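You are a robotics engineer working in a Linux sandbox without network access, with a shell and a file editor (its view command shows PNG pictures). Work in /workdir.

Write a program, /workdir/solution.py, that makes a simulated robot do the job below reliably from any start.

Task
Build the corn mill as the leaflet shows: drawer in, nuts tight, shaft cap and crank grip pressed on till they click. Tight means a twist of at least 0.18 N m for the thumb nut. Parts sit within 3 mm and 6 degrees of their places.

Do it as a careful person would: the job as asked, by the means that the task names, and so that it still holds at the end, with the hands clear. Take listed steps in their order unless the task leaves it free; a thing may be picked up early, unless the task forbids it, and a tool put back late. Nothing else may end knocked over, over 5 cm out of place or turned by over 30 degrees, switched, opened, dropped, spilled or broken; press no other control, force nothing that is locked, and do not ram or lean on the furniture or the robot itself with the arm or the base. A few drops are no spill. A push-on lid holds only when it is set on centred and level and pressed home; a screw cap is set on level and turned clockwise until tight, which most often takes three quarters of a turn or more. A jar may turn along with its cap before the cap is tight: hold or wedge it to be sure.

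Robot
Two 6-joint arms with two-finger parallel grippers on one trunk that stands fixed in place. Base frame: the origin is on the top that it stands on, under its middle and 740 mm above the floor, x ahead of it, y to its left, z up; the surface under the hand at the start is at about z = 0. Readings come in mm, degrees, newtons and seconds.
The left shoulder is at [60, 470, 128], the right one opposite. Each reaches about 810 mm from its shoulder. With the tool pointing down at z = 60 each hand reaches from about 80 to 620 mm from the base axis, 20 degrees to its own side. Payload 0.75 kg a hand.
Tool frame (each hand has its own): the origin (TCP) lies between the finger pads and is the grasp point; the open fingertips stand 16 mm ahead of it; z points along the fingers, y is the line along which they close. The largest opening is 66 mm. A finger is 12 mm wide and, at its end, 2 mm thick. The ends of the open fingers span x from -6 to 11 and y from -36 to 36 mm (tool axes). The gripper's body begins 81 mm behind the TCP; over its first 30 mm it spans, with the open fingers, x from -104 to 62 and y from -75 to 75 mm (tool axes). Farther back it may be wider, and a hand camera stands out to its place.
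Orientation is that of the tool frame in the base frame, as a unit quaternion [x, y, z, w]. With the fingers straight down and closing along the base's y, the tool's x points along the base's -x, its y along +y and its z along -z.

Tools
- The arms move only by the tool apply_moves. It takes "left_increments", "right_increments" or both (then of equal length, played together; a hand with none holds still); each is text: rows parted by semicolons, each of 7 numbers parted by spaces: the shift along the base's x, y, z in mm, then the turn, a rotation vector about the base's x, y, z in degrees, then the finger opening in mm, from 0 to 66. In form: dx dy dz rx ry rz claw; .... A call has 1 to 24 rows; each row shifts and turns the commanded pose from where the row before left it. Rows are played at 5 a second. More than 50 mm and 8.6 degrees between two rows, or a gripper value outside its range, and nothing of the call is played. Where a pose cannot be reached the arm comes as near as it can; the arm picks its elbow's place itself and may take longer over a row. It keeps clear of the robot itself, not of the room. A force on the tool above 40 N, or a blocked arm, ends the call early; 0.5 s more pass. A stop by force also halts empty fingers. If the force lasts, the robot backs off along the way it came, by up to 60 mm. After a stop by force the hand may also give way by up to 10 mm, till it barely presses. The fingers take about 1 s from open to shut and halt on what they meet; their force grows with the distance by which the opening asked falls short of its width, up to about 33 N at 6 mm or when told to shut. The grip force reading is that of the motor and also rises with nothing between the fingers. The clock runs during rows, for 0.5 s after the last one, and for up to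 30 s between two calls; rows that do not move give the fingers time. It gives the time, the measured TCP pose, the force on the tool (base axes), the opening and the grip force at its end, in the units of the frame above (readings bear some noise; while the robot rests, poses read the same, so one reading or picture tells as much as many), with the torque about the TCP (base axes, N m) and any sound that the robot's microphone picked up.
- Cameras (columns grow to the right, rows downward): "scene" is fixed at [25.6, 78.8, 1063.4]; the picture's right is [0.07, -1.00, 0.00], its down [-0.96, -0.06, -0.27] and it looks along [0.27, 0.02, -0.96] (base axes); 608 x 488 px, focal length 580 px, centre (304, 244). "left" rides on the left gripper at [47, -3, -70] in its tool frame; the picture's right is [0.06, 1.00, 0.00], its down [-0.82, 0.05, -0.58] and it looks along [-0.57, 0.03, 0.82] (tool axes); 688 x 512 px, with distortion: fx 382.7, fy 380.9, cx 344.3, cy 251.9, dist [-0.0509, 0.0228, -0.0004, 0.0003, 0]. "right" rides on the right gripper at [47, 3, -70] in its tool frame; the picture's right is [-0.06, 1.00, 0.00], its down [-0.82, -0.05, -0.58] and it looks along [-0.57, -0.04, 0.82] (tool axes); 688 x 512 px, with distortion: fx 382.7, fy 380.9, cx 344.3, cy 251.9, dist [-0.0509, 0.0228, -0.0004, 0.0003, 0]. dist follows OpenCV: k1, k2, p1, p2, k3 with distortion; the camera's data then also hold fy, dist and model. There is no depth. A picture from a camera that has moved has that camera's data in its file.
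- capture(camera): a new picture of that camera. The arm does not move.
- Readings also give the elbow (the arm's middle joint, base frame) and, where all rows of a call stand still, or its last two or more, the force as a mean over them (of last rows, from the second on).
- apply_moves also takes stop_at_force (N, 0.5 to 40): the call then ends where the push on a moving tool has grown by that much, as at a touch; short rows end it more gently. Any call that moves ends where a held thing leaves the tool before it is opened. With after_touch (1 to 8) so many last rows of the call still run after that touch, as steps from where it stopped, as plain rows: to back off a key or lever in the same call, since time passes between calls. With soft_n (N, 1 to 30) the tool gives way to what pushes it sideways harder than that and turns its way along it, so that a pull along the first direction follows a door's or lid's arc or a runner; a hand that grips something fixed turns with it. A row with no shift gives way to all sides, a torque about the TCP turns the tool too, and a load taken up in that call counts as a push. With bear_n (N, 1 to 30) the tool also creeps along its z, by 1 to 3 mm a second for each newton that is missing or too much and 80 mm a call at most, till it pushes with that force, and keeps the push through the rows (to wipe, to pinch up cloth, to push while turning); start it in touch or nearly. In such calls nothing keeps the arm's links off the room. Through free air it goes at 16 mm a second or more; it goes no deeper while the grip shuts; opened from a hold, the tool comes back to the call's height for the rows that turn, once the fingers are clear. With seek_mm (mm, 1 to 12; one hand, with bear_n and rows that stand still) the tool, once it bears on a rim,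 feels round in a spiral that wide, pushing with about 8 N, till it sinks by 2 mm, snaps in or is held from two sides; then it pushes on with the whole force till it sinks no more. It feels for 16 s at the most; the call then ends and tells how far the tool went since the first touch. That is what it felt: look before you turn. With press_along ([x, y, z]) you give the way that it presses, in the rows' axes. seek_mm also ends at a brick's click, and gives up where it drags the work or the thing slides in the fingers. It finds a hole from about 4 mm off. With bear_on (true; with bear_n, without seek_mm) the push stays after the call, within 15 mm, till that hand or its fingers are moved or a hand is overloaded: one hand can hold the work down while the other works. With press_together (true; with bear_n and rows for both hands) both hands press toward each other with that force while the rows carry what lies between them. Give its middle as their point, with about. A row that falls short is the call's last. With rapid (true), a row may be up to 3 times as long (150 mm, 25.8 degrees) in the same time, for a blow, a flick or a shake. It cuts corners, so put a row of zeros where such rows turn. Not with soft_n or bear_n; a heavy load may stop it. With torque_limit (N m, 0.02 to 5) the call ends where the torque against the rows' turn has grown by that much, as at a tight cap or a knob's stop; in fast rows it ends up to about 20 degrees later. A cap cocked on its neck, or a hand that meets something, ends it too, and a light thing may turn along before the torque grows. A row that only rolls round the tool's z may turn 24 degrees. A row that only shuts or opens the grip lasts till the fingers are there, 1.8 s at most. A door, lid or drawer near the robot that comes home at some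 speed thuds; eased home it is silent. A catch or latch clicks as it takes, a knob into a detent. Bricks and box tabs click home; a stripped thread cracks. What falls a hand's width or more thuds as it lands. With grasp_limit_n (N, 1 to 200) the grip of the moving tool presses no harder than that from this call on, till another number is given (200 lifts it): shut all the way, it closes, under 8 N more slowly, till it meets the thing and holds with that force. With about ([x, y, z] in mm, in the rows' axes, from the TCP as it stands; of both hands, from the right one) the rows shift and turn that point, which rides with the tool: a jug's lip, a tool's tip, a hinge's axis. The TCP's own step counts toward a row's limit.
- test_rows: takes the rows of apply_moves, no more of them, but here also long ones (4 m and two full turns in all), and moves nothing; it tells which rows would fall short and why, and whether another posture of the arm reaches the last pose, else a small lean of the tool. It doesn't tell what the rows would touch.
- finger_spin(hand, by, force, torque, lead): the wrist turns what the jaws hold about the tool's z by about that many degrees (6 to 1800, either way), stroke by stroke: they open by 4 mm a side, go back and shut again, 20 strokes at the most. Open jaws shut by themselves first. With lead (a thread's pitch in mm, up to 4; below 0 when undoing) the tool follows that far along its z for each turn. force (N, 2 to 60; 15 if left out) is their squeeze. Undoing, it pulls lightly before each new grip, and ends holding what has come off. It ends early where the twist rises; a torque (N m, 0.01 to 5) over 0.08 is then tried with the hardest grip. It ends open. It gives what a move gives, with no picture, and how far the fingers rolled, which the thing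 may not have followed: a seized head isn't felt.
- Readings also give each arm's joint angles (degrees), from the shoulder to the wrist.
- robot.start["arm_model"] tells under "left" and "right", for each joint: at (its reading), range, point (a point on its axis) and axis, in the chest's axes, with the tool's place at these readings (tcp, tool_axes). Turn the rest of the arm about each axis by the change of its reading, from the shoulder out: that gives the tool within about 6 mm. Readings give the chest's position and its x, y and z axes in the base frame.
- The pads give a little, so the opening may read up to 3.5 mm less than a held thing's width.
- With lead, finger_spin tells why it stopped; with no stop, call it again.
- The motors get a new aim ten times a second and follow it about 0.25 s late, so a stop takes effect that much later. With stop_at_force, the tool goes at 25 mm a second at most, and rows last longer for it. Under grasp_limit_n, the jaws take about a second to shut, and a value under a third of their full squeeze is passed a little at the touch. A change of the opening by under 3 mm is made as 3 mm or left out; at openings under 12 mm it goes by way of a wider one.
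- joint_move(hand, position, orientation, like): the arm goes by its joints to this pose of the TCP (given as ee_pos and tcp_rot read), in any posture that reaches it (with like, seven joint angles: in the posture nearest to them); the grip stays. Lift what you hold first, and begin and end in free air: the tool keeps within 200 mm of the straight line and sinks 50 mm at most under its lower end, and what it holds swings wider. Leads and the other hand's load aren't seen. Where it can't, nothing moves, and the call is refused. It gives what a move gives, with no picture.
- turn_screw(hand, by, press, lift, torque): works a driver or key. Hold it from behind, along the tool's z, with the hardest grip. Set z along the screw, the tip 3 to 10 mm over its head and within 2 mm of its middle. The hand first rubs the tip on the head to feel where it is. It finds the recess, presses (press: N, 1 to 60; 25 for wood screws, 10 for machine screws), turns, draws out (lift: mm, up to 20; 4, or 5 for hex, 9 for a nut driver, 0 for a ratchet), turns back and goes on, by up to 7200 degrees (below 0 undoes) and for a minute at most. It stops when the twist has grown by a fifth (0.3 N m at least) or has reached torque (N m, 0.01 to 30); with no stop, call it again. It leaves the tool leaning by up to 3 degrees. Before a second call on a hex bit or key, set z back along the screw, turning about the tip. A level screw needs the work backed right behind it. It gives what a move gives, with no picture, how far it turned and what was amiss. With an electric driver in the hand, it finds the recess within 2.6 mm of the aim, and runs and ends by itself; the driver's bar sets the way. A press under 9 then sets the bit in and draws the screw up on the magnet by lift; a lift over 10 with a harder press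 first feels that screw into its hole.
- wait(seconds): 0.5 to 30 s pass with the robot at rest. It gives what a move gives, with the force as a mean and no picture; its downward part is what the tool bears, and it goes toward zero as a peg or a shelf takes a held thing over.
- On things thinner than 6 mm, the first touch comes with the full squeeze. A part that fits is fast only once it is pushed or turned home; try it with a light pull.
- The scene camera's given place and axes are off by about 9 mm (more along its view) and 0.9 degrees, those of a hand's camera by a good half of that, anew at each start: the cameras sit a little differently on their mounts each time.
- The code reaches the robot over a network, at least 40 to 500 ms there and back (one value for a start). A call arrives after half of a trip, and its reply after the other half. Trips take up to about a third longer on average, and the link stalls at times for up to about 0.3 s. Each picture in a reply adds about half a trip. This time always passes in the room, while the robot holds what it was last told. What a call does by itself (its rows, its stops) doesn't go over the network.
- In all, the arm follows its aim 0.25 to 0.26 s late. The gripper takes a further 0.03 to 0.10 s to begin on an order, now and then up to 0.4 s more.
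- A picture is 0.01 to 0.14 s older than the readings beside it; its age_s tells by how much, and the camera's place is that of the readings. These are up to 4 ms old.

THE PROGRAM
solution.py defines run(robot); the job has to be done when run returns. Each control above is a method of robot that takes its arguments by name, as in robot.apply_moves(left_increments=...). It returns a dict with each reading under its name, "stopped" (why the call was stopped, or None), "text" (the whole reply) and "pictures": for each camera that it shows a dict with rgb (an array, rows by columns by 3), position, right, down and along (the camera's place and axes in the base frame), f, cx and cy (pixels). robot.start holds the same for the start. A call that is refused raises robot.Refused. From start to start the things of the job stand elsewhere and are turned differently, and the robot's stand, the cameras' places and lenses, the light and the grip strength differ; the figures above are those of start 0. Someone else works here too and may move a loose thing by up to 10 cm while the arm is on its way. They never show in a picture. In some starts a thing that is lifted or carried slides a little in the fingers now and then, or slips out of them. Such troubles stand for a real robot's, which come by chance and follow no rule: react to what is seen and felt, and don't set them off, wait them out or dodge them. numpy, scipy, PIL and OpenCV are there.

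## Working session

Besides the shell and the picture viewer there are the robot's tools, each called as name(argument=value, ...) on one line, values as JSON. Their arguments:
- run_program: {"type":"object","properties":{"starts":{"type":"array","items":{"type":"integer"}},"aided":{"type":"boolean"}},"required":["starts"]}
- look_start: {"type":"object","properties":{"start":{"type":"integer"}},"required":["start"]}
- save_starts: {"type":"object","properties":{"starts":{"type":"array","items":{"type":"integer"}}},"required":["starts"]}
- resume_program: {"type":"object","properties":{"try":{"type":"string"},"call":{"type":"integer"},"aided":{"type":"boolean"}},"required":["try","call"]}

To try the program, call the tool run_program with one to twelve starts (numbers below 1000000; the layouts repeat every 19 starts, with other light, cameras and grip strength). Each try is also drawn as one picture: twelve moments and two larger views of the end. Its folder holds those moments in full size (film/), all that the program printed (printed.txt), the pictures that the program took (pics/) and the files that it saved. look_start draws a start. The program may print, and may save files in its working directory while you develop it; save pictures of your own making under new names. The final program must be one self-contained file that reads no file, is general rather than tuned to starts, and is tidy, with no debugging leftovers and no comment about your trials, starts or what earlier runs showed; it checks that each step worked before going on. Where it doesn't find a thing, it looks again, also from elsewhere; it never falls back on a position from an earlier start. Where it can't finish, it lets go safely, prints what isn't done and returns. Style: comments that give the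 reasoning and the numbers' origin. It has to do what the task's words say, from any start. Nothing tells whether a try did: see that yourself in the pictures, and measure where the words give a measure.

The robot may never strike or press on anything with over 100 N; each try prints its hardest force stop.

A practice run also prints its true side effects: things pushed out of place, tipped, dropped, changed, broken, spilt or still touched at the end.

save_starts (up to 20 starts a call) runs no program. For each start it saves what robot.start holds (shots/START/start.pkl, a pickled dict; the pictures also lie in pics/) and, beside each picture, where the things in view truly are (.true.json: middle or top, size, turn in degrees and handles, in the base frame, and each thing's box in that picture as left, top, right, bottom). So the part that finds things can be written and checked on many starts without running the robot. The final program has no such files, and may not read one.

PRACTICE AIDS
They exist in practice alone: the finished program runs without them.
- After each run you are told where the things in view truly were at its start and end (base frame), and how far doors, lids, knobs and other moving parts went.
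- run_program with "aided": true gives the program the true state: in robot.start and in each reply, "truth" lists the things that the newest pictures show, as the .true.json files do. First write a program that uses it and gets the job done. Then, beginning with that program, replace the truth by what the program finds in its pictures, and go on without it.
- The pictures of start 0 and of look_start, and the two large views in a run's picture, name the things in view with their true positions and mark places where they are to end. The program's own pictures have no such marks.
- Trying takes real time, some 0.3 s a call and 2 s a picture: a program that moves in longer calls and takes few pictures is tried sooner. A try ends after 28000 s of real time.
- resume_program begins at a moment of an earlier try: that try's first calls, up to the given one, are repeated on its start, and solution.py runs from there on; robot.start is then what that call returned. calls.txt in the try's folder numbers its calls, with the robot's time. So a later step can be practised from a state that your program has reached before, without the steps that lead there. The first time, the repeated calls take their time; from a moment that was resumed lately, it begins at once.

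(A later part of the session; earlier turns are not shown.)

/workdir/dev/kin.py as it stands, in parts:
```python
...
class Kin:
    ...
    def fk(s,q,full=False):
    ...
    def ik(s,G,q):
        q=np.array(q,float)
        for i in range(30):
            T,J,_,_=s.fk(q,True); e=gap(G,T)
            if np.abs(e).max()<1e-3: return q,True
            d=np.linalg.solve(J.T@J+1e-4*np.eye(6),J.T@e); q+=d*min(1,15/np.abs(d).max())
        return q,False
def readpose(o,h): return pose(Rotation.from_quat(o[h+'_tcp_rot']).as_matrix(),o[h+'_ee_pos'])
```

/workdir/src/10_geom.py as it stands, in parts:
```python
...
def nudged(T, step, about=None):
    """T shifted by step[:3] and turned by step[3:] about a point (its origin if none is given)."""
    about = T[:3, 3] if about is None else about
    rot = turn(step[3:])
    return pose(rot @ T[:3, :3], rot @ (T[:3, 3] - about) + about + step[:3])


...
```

View /tmp/a.png

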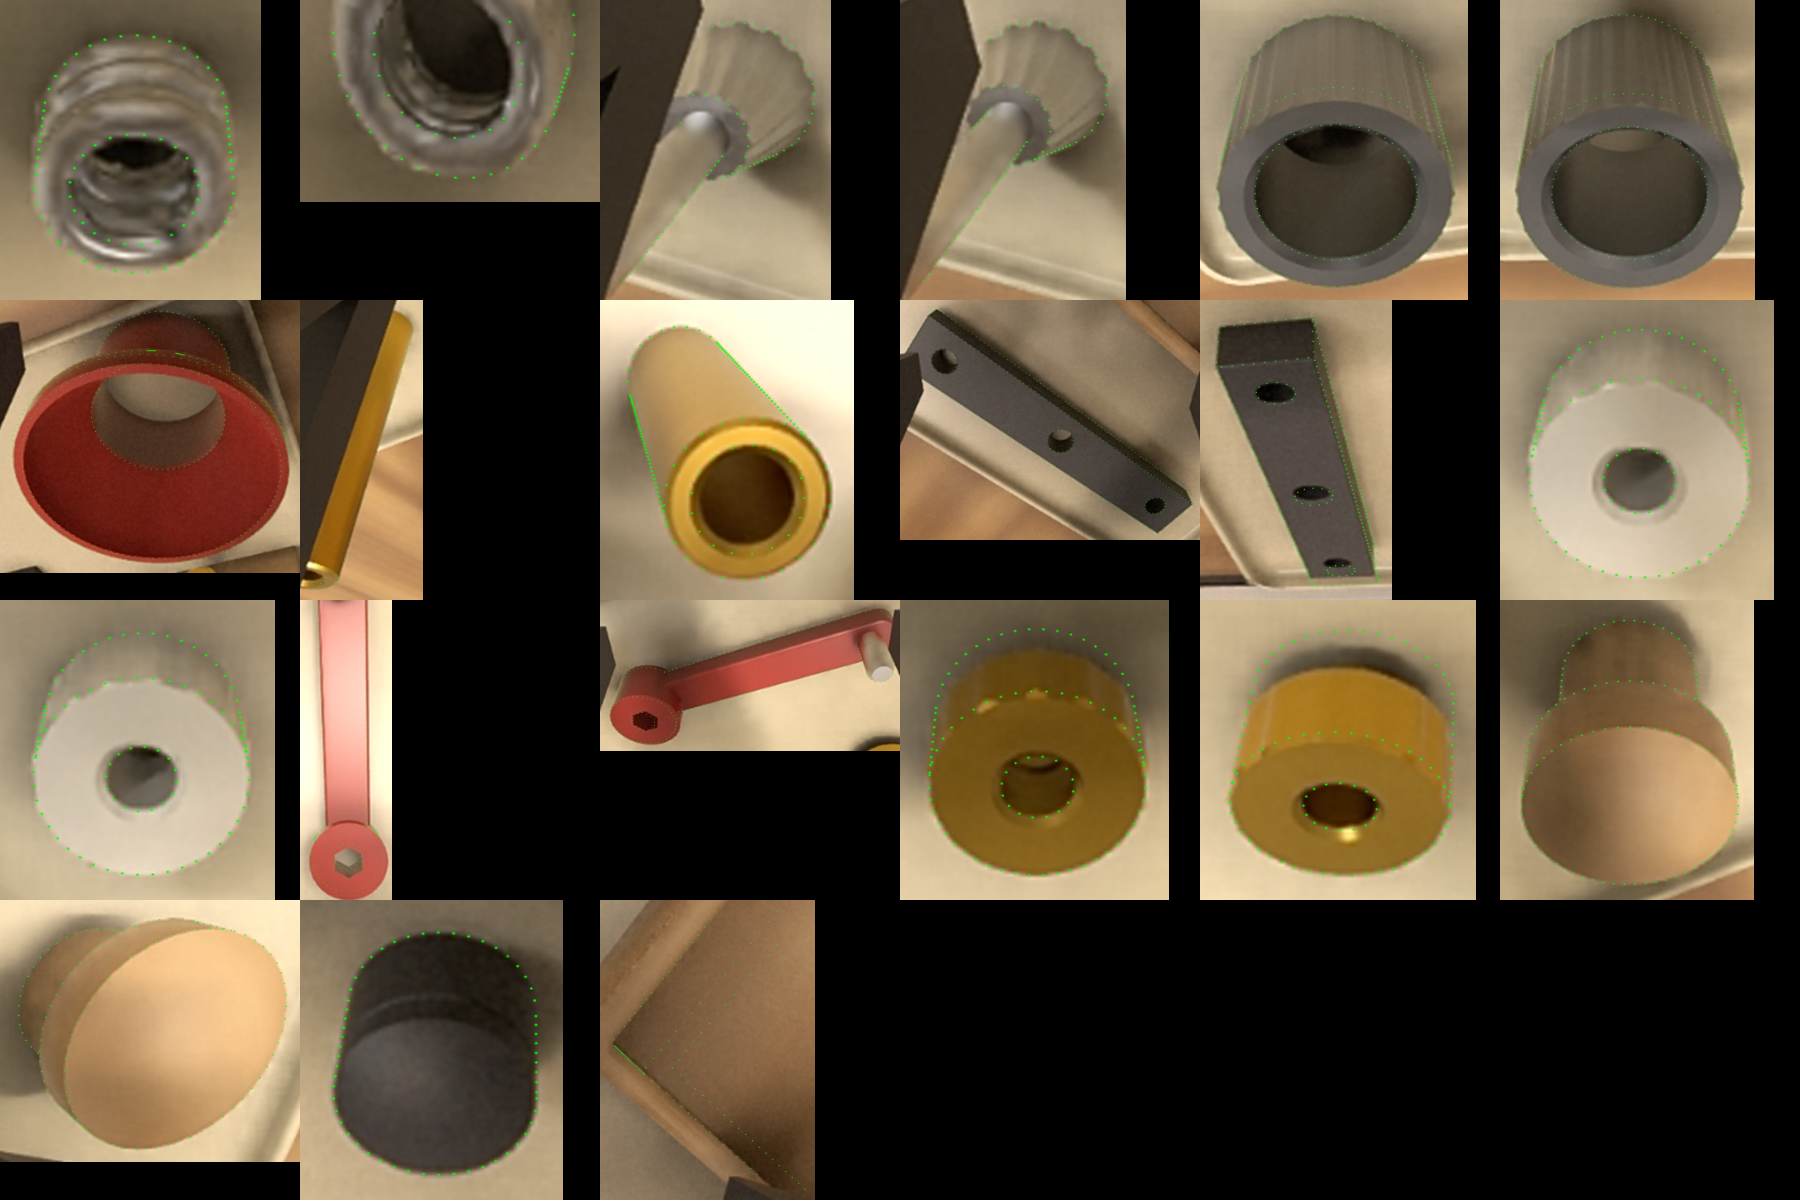

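```bash
cd /workdir; cat > /tmp/t.py <<'E'
import sys,pickle; sys.path.insert(0,'/workdir/dev')
from kin import *
np.set_printoptions(precision=2,suppress=True,linewidth=200)
for run in ('004_start3','006_start2','006_start5','006_start18'):
  L=pickle.load(open(f'runs/{run}/log.pkl','rb'))
  for h in ('left','right'):
    K=Kin(L[0][2],h); C=readpose(L[0][2],h); E=[];Tq=[];Q=[]
    for n,k,o in L:
        if h+'_increments' in k:
            for row in k[h+'_increments'].split(';'):
                C=nudged(C,np.array([float(x) for x in row.split()][:6]))
            q=np.array(o[h+'_joint angles'])[K.j]
            qc,_=K.ik(C,q); qm,_=K.ik(readpose(o,h),q); T,J,_,_=K.fk(qm,True)
            tau=J[:3].T@np.array(o[h+'_force'])*.18/np.pi+J[3:].T@np.array(o[h+'_wrist_torque'])
            E.append(qm-qc);Tq.append(tau);Q.append(qm)
    if len(E)<10: continue
    E=np.array(E);Tq=np.array(Tq); print(run,h,len(E))
    f=[np.polyfit(Tq[:,j],E[:,j],1) for j in range(6)]
    print('  slope',np.array(f)[:,0],'off',np.array(f)[:,1],'res',np.array([np.std(E[:,j]-np.polyval(f[j],Tq[:,j])) for j in range(6)]))
    print('  e lo',np.percentile(E,5,axis=0),'hi',np.percentile(E,95,axis=0),'tau',np.percentile(Tq,5,axis=0),np.percentile(Tq,95,axis=0))
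E
python3 /tmp/t.py
```

```text
004_start3 right 49
  slope [ 0.3  -0.1   0.12  0.05 -0.09  2.95] off [-0.05 -0.08  0.89  0.05 -0.5   0.09] res [0.16 0.45 0.19 0.04 0.14 0.13]
  e lo [-0.31 -0.84  0.22 -0.01 -0.81 -0.12] hi [ 0.21  0.47  1.44  0.11 -0.12  0.32] tau [-0.24 -1.41 -4.28 -0.12 -2.82 -0.03] [0.57 2.46 4.5  0.24 2.77 0.04]
006_start2 left 19
  slope [ 0.5   0.25  0.11  0.73 -0.12 -0.95] off [ 0.    0.1  -0.52  0.38  0.7  -0.16] res [0.5  0.74 0.49 0.75 0.67 0.45]
  e lo [-0.97 -0.8  -1.46 -0.83 -0.08 -0.92] hi [0.74 1.47 0.33 1.37 2.11 0.31] tau [-0.69 -0.75 -3.34 -0.64 -2.17 -0.04] [0.5  1.04 3.2  0.16 1.95 0.07]
006_start2 right 22
  slope [-0.34 -0.16  0.18  0.28 -0.08 -1.63] off [-0.49 -0.07 -0.09  0.77  0.21 -0.54] res [0.36 0.68 0.5  0.42 0.78 0.54]
  e lo [-1.11 -0.73 -0.98 -0.08 -0.91 -1.56] hi [0.08 0.72 1.37 1.37 1.73 0.11] tau [-0.71 -0.24 -2.96 -0.6  -1.97 -0.06] [0.69 1.56 4.12 0.16 2.81 0.05]
006_start5 left 19
  slope [ 0.15 -0.28  0.11  0.21 -0.05 -1.69] off [-0.23  0.26 -0.62  0.71  0.73 -0.47] res [0.37 0.71 0.53 0.47 0.76 0.6 ]
  e lo [-0.77 -0.59 -1.63  0.09  0.06 -1.26] hi [0.33 1.28 0.3  1.41 2.   0.33] tau [-0.54 -0.54 -3.94 -0.67 -2.75 -0.03] [0.49 1.1  3.86 0.26 2.44 0.06]
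006_start5 right 22
  slope [ 0.02 -0.08  0.08  0.73 -0.03 -3.55] off [-0.04  0.36 -0.33  0.42  0.26 -0.11] res [0.32 0.63 0.62 0.64 0.49 0.58]
  e lo [-0.51 -0.44 -1.09 -0.8  -0.63 -1.01] hi [0.47 1.74 1.25 1.17 0.82 0.82] tau [-0.94 -0.82 -3.74 -0.51 -2.95 -0.07] [0.79 1.91 4.32 0.25 3.34 0.07]
006_start18 left 19
  slope [-0.39 -0.14  0.09 -0.25  0.08  8.53] off [-0.66  0.33 -0.97  0.74  0.73 -0.68] res [0.37 0.78 0.57 0.49 1.   0.84]
  e lo [-1.16 -0.55 -1.99 -0.24 -0.43 -2.3 ] hi [0.17 1.28 0.07 1.19 2.5  0.2 ] tau [-0.59 -0.64 -4.03 -0.52 -2.61 -0.05] [0.4  1.12 4.04 0.4  2.45 0.04]
006_start18 right 22
  slope [-0.17 -0.28  0.13  0.52 -0.07 -2.28] off [-0.31  0.27 -0.55  0.66  0.51 -0.38] res [0.24 0.91 0.62 0.54 0.71 0.64]
  e lo [-0.66 -0.92 -1.56 -0.25 -0.18 -1.43] hi [0.06 1.87 0.61 1.47 1.82 0.51] tau [-0.52 -0.96 -4.92 -0.68 -3.93 -0.06] [0.81 2.42 4.81 0.32 3.38 0.06]
```

```bash
cd /workdir; ls; ls runs src dev; wc -l src/* dev/*
```

```text
dev
pics
runs
shots
solution.py
src
start0
dev:
__pycache__
h.py
kin.py
lib.py
mont.py

runs:
002_start13
003_start0
004_start3
005_start3
006_start18
006_start2
006_start5

src:
10_geom.py
20_solids.py
30_view.py
     84 src/10_geom.py
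    160 src/20_solids.py
    192 src/30_view.py
      0 dev/__pycache__
     36 dev/h.py
     28 dev/kin.py
     91 dev/lib.py
     15 dev/mont.py
    606 totalwc: dev/__pycache__: Is a directory
```

```bash
cd /workdir; cat src/10_geom.py src/20_solids.py src/30_view.py
```

```text
import cv2
import numpy as np
from scipy.spatial.transform import Rotation

# ------------------------------------------------------------------------------------------ poses
# Lengths are in mm and angles in degrees. A pose is a 4 x 4 matrix.

UP = np.array([0.0, 0.0, 1.0])


def pose(rot=None, at=(0, 0, 0)):
    T = np.eye(4)
    if rot is not None:
        T[:3, :3] = rot
    T[:3, 3] = at
    return T


def turn(rotvec):
    return Rotation.from_rotvec(np.asarray(rotvec, float), degrees=True).as_matrix()


def rotvec(rot):
    return Rotation.from_matrix(rot[:3, :3]).as_rotvec(degrees=True)


def upright(x, y, z=0.0, yaw=0.0):
    return pose(turn([0, 0, yaw]), (x, y, z))


def inverse(T):
    return pose(T[:3, :3].T, -T[:3, :3].T @ T[:3, 3])


def carry(T, points):
    return np.asarray(points, float) @ T[:3, :3].T + T[:3, 3]


def shifted(T, by):
    return pose(T[:3, :3], T[:3, 3] + np.asarray(by, float))


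def nudged(T, step, about=None):
    """T shifted by step[:3] and turned by step[3:] about a point (its origin if none is given)."""
    about = T[:3, 3] if about is None else about
    rot = turn(step[3:])
    return pose(rot @ T[:3, :3], rot @ (T[:3, 3] - about) + about + step[:3])


def gap(A, B):
    """The step that takes pose B to pose A."""
    return np.r_[A[:3, 3] - B[:3, 3], rotvec(A[:3, :3] @ B[:3, :3].T)]


def unit(v):
    v = np.asarray(v, float)
    return v / (np.linalg.norm(v, axis=-1, keepdims=True) + 1e-12)


def wrap(angle, period=360.0):
    return (angle + period / 2) % period - period / 2


def bearing(v):
    return float(np.degrees(np.arctan2(v[1], v[0])))


def heading(angle):
    return np.array([np.cos(np.radians(angle)), np.sin(np.radians(angle)), 0.0])


def yaw_of(T):
    return bearing(T[:3, 0])


def lean_of(T):
    return float(np.degrees(np.arccos(np.clip(T[2, 2], -1, 1))))


def swing(a, b):
    """The shortest rotation vector that takes direction a to direction b."""
    a, b = unit(a), unit(b)
    return unit(np.cross(a, b)) * np.degrees(np.arccos(np.clip(a @ b, -1, 1)))


# ----------------------------------------------------------------------------------------- solids
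# Each solid tells which edges it shows to an eye (points, their directions, how much they count)
# and which rays it blocks.

def spread(length, step, least=2):
    n = max(least, int(length / step + 0.37))
    return (np.arange(n) + 0.5) / n


class Lathe:
    """A turned solid. Its profile of (radius, height[, crease]) runs from the bottom round the
    outside to the top. A corner counts where it forms the outline, and elsewhere as much as its
    crease value says; one with a negative value never counts."""

    def __init__(self, profile, place=None, weight=1.0):
        self.rz = np.array([p[:2] for p in profile], float)
        self.crease = [p[2] if len(p) > 2 else 0.0 for p in profile]
        self.place = np.eye(4) if place is None else place
        self.weight = weight
        run = unit(np.diff(self.rz, axis=0))
        self.normal = np.c_[run[:, 1], -run[:, 0]]

    def edges(self, eye, step):
        eye = carry(inverse(self.place), eye)
        far, side = np.hypot(eye[0], eye[1]), np.arctan2(eye[1], eye[0])
        out = []
        for k, (r, z) in enumerate(self.rz):
            if r <= 0 or self.crease[k] < 0:
                continue
            a = 2 * np.pi * spread(2 * np.pi * r, step, 16)
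            faces = [n[0] * (far * np.cos(a - side) - r) + n[1] * (eye[2] - z) > 0
                     for n in self.normal[[max(k - 1, 0), min(k, len(self.normal) - 1)]]]
            w = np.where(faces[0] != faces[1], 1.0, np.where(faces[0], self.crease[k], 0.0))
            out.append(np.c_[r * np.cos(a), r * np.sin(a), z + 0 * a, -np.sin(a), np.cos(a), 0 * a, w])
        for (r0, z0), (r1, z1), n in zip(self.rz, self.rz[1:], self.normal):
            cosine = (n[0] * r0 + n[1] * (z0 - eye[2])) / (n[0] * far + 1e-9)
            if n[0] > 0.2 and abs(cosine) < 1 and z1 - z0 > 2:
                s = spread(np.hypot(r1 - r0, z1 - z0), step)[:, None]
                for a in side + np.arccos(cosine) * np.array([-1, 1]):
                    p, q = (np.array([r * np.cos(a), r * np.sin(a), z]) for r, z in ((r0, z0), (r1, z1)))
                    out.append(np.c_[p + s * (q - p), np.tile(unit(q - p), (len(s), 1)), np.ones(len(s))])
        out = np.vstack(out)
        return carry(self.place, out[:, :3]), out[:, 3:6] @ self.place[:3, :3].T, out[:, 6] * self.weight

    def blocks(self, points, rays):
        p = carry(inverse(self.place), points)[:, :, None]
        d = (rays @ self.place[:3, :3])[:, :, None]
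        # The walls are sunk a little, so that a ray that grazes them passes.
        r0, z0 = (self.rz[:-1] - 0.05 * self.normal).T
        r1, z1 = (self.rz[1:] - 0.05 * self.normal).T
        z1 = np.where(np.abs(z1 - z0) < 1e-3, z0 + 1e-3, z1)
        slope = (r1 - r0) / (z1 - z0)
        here, grows = r0 + slope * (p[:, 2] - z0), slope * d[:, 2]
        a = d[:, 0] ** 2 + d[:, 1] ** 2 - grows ** 2
        b = p[:, 0] * d[:, 0] + p[:, 1] * d[:, 1] - here * grows
        c = p[:, 0] ** 2 + p[:, 1] ** 2 - here ** 2
        root = b * b - a * c
        hit = np.zeros(len(points), bool)
        for sign in (-1, 1):
            t = (-b + sign * np.sqrt(np.abs(root))) / (a + 1e-12)
            along = (p[:, 2] + t * d[:, 2] - z0) / (z1 - z0)
            hit |= ((root > 0) & (t > 0.4) & (along >= 0) & (along <= 1)).any(axis=1)
        return hit


class Prism:
    """An upright solid over a convex, anticlockwise outline. crease says how much its edges count
    where they do not form the outline; bevel is the radius to which they are rounded."""

    def __init__(self, outline, low, high, crease=0.0, bevel=0.0, place=None, weight=1.0, foot=1.0):
        ring = np.array(outline, float)
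        n = len(ring)
        run = unit(np.roll(ring, -1, axis=0) - ring)
        self.normal = np.vstack([np.c_[run[:, 1], -run[:, 0], np.zeros(n)], -UP, UP])
        self.reach = np.r_[(self.normal[:n, :2] * ring).sum(axis=1), -low, high]
        self.lines = []
        for k in range(n):
            a, b = ring[k], ring[(k + 1) % n]
            self.lines += [(np.r_[a, low], np.r_[b, low], k, n, foot),
                           (np.r_[a, high], np.r_[b, high], k, n + 1, 1.0),
                           (np.r_[a, low], np.r_[a, high], k, (k - 1) % n, 1.0)]
        self.crease, self.bevel, self.weight = crease, bevel, weight
        self.place = np.eye(4) if place is None else place

    def edges(self, eye, step):
        eye = carry(inverse(self.place), eye)
        facing = self.normal @ eye > self.reach
        out = [np.zeros((0, 7))]
        for a, b, f, g, w in self.lines:
            if not (facing[f] or facing[g]):
                continue
            along, corner = unit(b - a), self.normal[f] + self.normal[g]
            bulge = unit(corner)
            if facing[f] != facing[g]:
                bulge = unit(np.cross(along, eye - a))
                bulge *= np.sign(bulge @ corner)
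            else:
                w = w * self.crease
            inset = self.bevel * (bulge - corner / (1 + self.normal[f] @ self.normal[g]))
            s = spread(np.linalg.norm(b - a), step)[:, None]
            out.append(np.c_[a + inset + s * (b - a), np.tile(along, (len(s), 1)), np.full(len(s), w)])
        out = np.vstack(out)
        return carry(self.place, out[:, :3]), out[:, 3:6] @ self.place[:3, :3].T, out[:, 6] * self.weight

    def blocks(self, points, rays):
        room = self.reach - 0.05 - 0.3 * self.bevel - carry(inverse(self.place), points) @ self.normal.T
        speed = rays @ self.place[:3, :3] @ self.normal.T
        t = room / np.where(np.abs(speed) < 1e-9, 1e-9, speed)
        enters = np.where(speed < 0, t, -np.inf).max(axis=1)
        leaves = np.where(speed >= 0, t, np.inf).min(axis=1)
        return leaves > np.maximum(enters, 0.4) + 2 * self.bevel


def box(x0, x1, y0, y1, z0, z1, **kw):
    return Prism([(x0, y0), (x1, y0), (x1, y1), (x0, y1)], z0, z1, **kw)


class Line:
    """A line on a surface, such as the rim of a hole. It shows from the side that `side` points to."""

    def __init__(self, points, side=UP, weight=1.0):
        self.points, self.side, self.weight = np.array(points, float), np.array(side, float), weight

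    def edges(self, eye, step):
        runs = np.diff(self.points, axis=0)
        far = np.r_[0, np.cumsum(np.linalg.norm(runs, axis=1))]
        s = spread(far[-1], step, 12) * far[-1]
        k = np.searchsorted(far, s) - 1
        p = self.points[k] + unit(runs[k]) * (s - far[k])[:, None]
        return p, unit(runs[k]), self.weight * ((eye - p) @ self.side > 0)

    def blocks(self, points, rays):
        return np.zeros(len(points), bool)


def circle(x, y, z, radius, corners=48, start=0.0):
    a = np.radians(start + np.arange(corners + 1) * 360.0 / corners)
    return np.c_[x + radius * np.cos(a), y + radius * np.sin(a), z + 0 * a]


class Shape:
    """A rigid set of solids. Another shape can be one of them, at a given place."""

    def __init__(self, solids, place=None, weight=1.0):
        self.solids, self.weight = list(solids), weight
        self.place = np.eye(4) if place is None else place

    def at(self, place, weight=1.0):
        return Shape([self], place, weight)

    def edges(self, eye, step):
        eye = carry(inverse(self.place), eye)
        p, t, w = (np.concatenate(part) for part in zip(*(s.edges(eye, step) for s in self.solids)))
        return carry(self.place, p), t @ self.place[:3, :3].T, w * self.weight

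    def blocks(self, points, rays):
        points, rays = carry(inverse(self.place), points), rays @ self.place[:3, :3]
        return np.any([s.blocks(points, rays) for s in self.solids], axis=0)


# --------------------------------------------------------------------------------------- pictures

class View:
    """A picture with its camera. `hidden` marks what the robot's own fingers cover."""

    def __init__(self, picture, place=None):
        self.rgb = np.asarray(picture["rgb"])[:, :, :3].astype(np.float32)
        self.focal = np.array([picture["f"], picture.get("fy", picture["f"])], float)
        self.centre = np.array([picture["cx"], picture["cy"]], float) - 0.5
        self.dist = np.array(picture.get("dist", [0] * 5), float)
        if place is None:
            u, _, v = np.linalg.svd(np.column_stack([picture[k] for k in ("right", "down", "along")]))
            place = pose(u @ v, picture["position"])
        self.place = place
        self.hidden = np.zeros(self.rgb.shape[:2], bool)
        self.smooth = cv2.GaussianBlur(self.rgb, (0, 0), 0.6)
        self.slants = {}

    @property
    def eye(self):
        return self.place[:3, 3]

    def project(self, points):
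        p = (points - self.eye) @ self.place[:3, :3]
        x, y = (p[..., k] / np.maximum(p[..., 2], 1.0) for k in (0, 1))
        k1, k2, p1, p2, k3 = self.dist
        r = np.minimum(x * x + y * y, 2.0)
        grow = 1 + r * (k1 + r * (k2 + r * k3))
        return np.stack([x * grow + 2 * p1 * x * y + p2 * (r + 2 * x * x),
                         y * grow + p1 * (r + 2 * y * y) + 2 * p2 * x * y], axis=-1) * self.focal + self.centre

    def rays(self, pixels):
        flat = (np.asarray(pixels, float).reshape(-1, 1, 2) - self.centre) / self.focal
        flat = cv2.undistortPoints(flat, np.eye(3), self.dist)[:, 0]
        return unit(np.c_[flat, np.ones(len(flat))] @ self.place[:3, :3].T)

    def on_level(self, pixels, z):
        rays = self.rays(pixels)
        return self.eye + rays * ((z - self.eye[2]) / np.minimum(rays[:, 2], -1e-3))[:, None]

    def shows(self, pixels, margin=4):
        h, w = self.hidden.shape
        u, v = np.rint(pixels[..., 0]).astype(int), np.rint(pixels[..., 1]).astype(int)
        inside = (u >= margin) & (u < w - margin) & (v >= margin) & (v < h - margin)
        return inside & ~self.hidden[np.clip(v, 0, h - 1), np.clip(u, 0, w - 1)]

    def slant(self, blur):
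        """Per pixel, the direction of the edge there (as cosine and sine of twice its angle), of
        length 1 at a clear edge whatever the light, and near 0 in grain and soft shadow."""
        if blur not in self.slants:
            log = cv2.GaussianBlur(np.log(self.rgb + 14), (0, 0), 0.9)
            gx, gy = (cv2.Scharr(log, cv2.CV_32F, *d, scale=1 / 32) for d in ((1, 0), (0, 1)))
            power = (gx * gx + gy * gy).sum(axis=2) + 0.055 ** 2
            both = np.dstack([(gx * gx - gy * gy).sum(axis=2), (2 * gx * gy).sum(axis=2)]) / power[..., None]
            self.slants[blur] = cv2.GaussianBlur(both, (0, 0), blur) if blur else both
        return self.slants[blur]

    def outline(self, shape, place, behind=(), spacing=5.0):
        """The edges of a shape that this picture should show: points, directions and weights."""
        eye = carry(inverse(place), self.eye)
        points, runs, weights = shape.edges(eye, spacing * np.linalg.norm(eye) / self.focal[0])
        keep = (weights > 0) & self.shows(self.project(carry(place, points)))
        points, runs, weights = points[keep], runs[keep], weights[keep]
        keep = ~shape.blocks(points, unit(eye - points))
        world = carry(place, points)
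        for other in behind:
            keep &= ~other.blocks(world, unit(self.eye - world))
        return points[keep], runs[keep], weights[keep]

    def trace(self, points, runs):
        """Pixels of edge points, the edges' normals there, and how many pixels a mm of edge takes."""
        pixels = self.project(points)
        along = (self.project(points + 0.1 * runs) - pixels) * 10
        return pixels, unit(along)[..., ::-1] * (1, -1), np.linalg.norm(along, axis=-1)

    def edges_near(self, pixels, normals, reach):
        """How far along each normal the best edge lies, and its contrast (0 where there is none)."""
        s = np.arange(-reach - 1.0, reach + 1.25, 0.5)
        line = pixels[:, None] + s[:, None] * normals[:, None]
        across = normals[:, None, ::-1] * (1, -1)
        colour = sum(cv2.remap(self.smooth, (line + k * across).astype(np.float32), None, cv2.INTER_LINEAR)
                     for k in (-1.5, 0, 1.5)) / 3
        change = np.linalg.norm(colour[:, 2:] - colour[:, :-2], axis=2)
        contrast = (change / (np.linalg.norm(colour[:, 1:-1], axis=2) + 40))[:, 1:-1]
        before, here, after = change[:, :-2], change[:, 1:-1], change[:, 2:]
        peaks = (here >= before) & (here > after) & self.shows(line[:, 2:-2], 1)
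        merit = peaks * np.sqrt(contrast) * np.exp(-0.5 * (s[2:-2] / (0.6 * reach)) ** 2)
        k = np.arange(len(pixels)), merit.argmax(axis=1)
        fine = 0.25 * (before[k] - after[k]) / np.minimum(before[k] - 2 * here[k] + after[k], -1e-6)
        return s[2:-2][k[1]] + np.clip(fine, -0.25, 0.25), contrast[k] * peaks[k]

    def agreement(self, points, runs, weights, blur=1.5, least=0.5):
        """How well edges lie on the picture's; points and runs may hold many trial places at once."""
        pixels, normals, _ = self.trace(points, runs)
        seen = self.shows(pixels) * weights
        u = np.clip(np.rint(pixels[..., 0]).astype(int), 0, self.rgb.shape[1] - 1)
        v = np.clip(np.rint(pixels[..., 1]).astype(int), 0, self.rgb.shape[0] - 1)
        slant, (nx, ny) = self.slant(blur)[v, u], np.moveaxis(normals, -1, 0)
        match = slant[..., 0] * (nx * nx - ny * ny) + slant[..., 1] * 2 * nx * ny
        return (match * seen).sum(axis=-1) / np.maximum(seen.sum(axis=-1), least * weights.sum() + 1e-9)


class Fit:
    """A shape's pose as found in pictures, the share of its edges that were there, how many
    edge points that was, and what they tell about the pose (an inverse covariance)."""

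    def __init__(self, place, share=0.0, count=0, known=None):
        self.place, self.share, self.count, self.known = place, share, count, known


def fit(views, shape, guess, doubt, behind=(), reaches=(8, 5, 3, 2, 2), start=None, spacing=4.0):
    """Move a shape till its edges lie on those of the pictures. doubt is how far the guess may be
    off: along x, y, z and about them, or a whole covariance."""
    doubt = np.asarray(doubt, float)
    prior = np.linalg.inv(doubt) if doubt.ndim == 2 else np.diag(doubt ** -2)
    result = Fit(guess if start is None else start)
    for reach in reaches:
        found = []
        for view in views:
            points, runs, weights = view.outline(shape, result.place, behind, spacing)
            if len(points) < 4:
                continue
            pixels, normals, size = view.trace(carry(result.place, points), runs @ result.place[:3, :3].T)
            offset, contrast = view.edges_near(pixels, normals, reach)
            # An edge seen nearly end on has its points crowded together.
            weights = weights * np.minimum(size / (np.median(size) + 1e-9), 1)
            found.append((view, points, pixels + offset[:, None] * normals, normals, weights,
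                          np.clip((contrast - 0.02) / 0.06, 0, 1)))
        if not found:
            return Fit(result.place)
        weights, clear = (np.concatenate([f[k] for f in found]) for k in (4, 5))

        def misses(place):
            return np.concatenate([((v.project(carry(place, p)) - at) * n).sum(axis=1) for v, p, at, n, _, _ in found])

        place = result.place
        for _ in range(3):
            miss = misses(place)
            slope = np.column_stack([(misses(nudged(place, 0.02 * e)) - miss) / 0.02 for e in np.eye(6)])
            # Neighbouring edge points err alike, so each counts as good to 1.5 pixels only.
            trust = weights * clear / (1 + (miss / (0.3 * reach)) ** 2) ** 2 / 1.5 ** 2
            known = slope.T @ (slope * trust[:, None])
            step = np.linalg.solve(known + prior, -slope.T @ (trust * miss) - prior @ gap(place, guess))
            place = nudged(place, step)
        met = weights * (clear > 0.3) * (np.abs(misses(place)) < 1.1)
        result = Fit(place, met.sum() / (weights.sum() + 1e-9), int(met.sum()), known)
    return result


def slide(view, shape, guess, reach, behind=(), yaws=(0,), blur=1.5):
    """The best place for a shape within `reach` mm across the line of sight, and its agreement."""
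    sight = guess[:3, 3] - view.eye
    step = 1.3 * blur * np.linalg.norm(sight) / view.focal[0]
    a = unit(np.cross(sight, view.place[:3, 1]))
    grid = np.arange(-int(reach / step), int(reach / step) + 1) * step
    shifts = (grid[:, None, None] * a + grid[None, :, None] * unit(np.cross(sight, a))).reshape(-1, 3)
    best = (guess, -1.0)
    for yaw in yaws:
        place = nudged(guess, np.array([0, 0, 0, 0, 0, yaw], float))
        points, runs, weights = view.outline(shape, place, behind, 7.0)
        if len(points) < 6:
            continue
        score = view.agreement(carry(place, points) + shifts[:, None], runs @ place[:3, :3].T, weights, blur, 0.8)
        k = (score * (1 - 0.12 * (shifts ** 2).sum(axis=1) / reach ** 2)).argmax()
        if score[k] > best[1]:
            best = (shifted(place, shifts[k]), float(score[k]))
    return best


def fingers(width):
    """The edges of the two fingers that a hand camera sees against the room (tool frame)."""
    lines = []
    for side in (-1, 1):
        def spot(x, y, z):
            return x, side * (y + width / 2), z
        lines += [Line([spot(8.8, -0.1, 16), spot(-1.1, -0.1, 16)], (1, 0, -1)),
                  Line([spot(-1.1, -0.1, 16), spot(-18.0, 4.64, -30.3)], (1, 0, -1)),
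                  Line([spot(8.8, 1.9, 16), spot(16.1, 17.8, -20.3)], (1, 0, -1))]
    return Shape(lines)


def hide_fingers(view, tool, width):
    rim = np.array([(8.8, -0.1, 16), (8.8, 1.9, 16), (16.1, 17.8, -20.3), (22.4, 19, -40), (24, 50, -40)])
    back = np.array([(-28, 7.5, -58), (-18.0, 4.64, -30.3), (-1.1, -0.1, 16)])
    mask = np.zeros(view.hidden.shape, np.uint8)
    for side in (-1, 1):
        a, b = (view.project(carry(tool, (p + (0, width / 2, 0)) * (1, side, 1))) for p in (rim, back))
        corners = [(344 + side * 2000, a[-1, 1]), (344 + side * 2000, 2000), (b[0, 0], 2000)]
        cv2.fillPoly(mask, [np.rint(np.vstack([a, corners, b])).astype(np.int32)], 1)
    view.hidden = cv2.dilate(mask, np.ones((7, 7), np.uint8)) > 0
```

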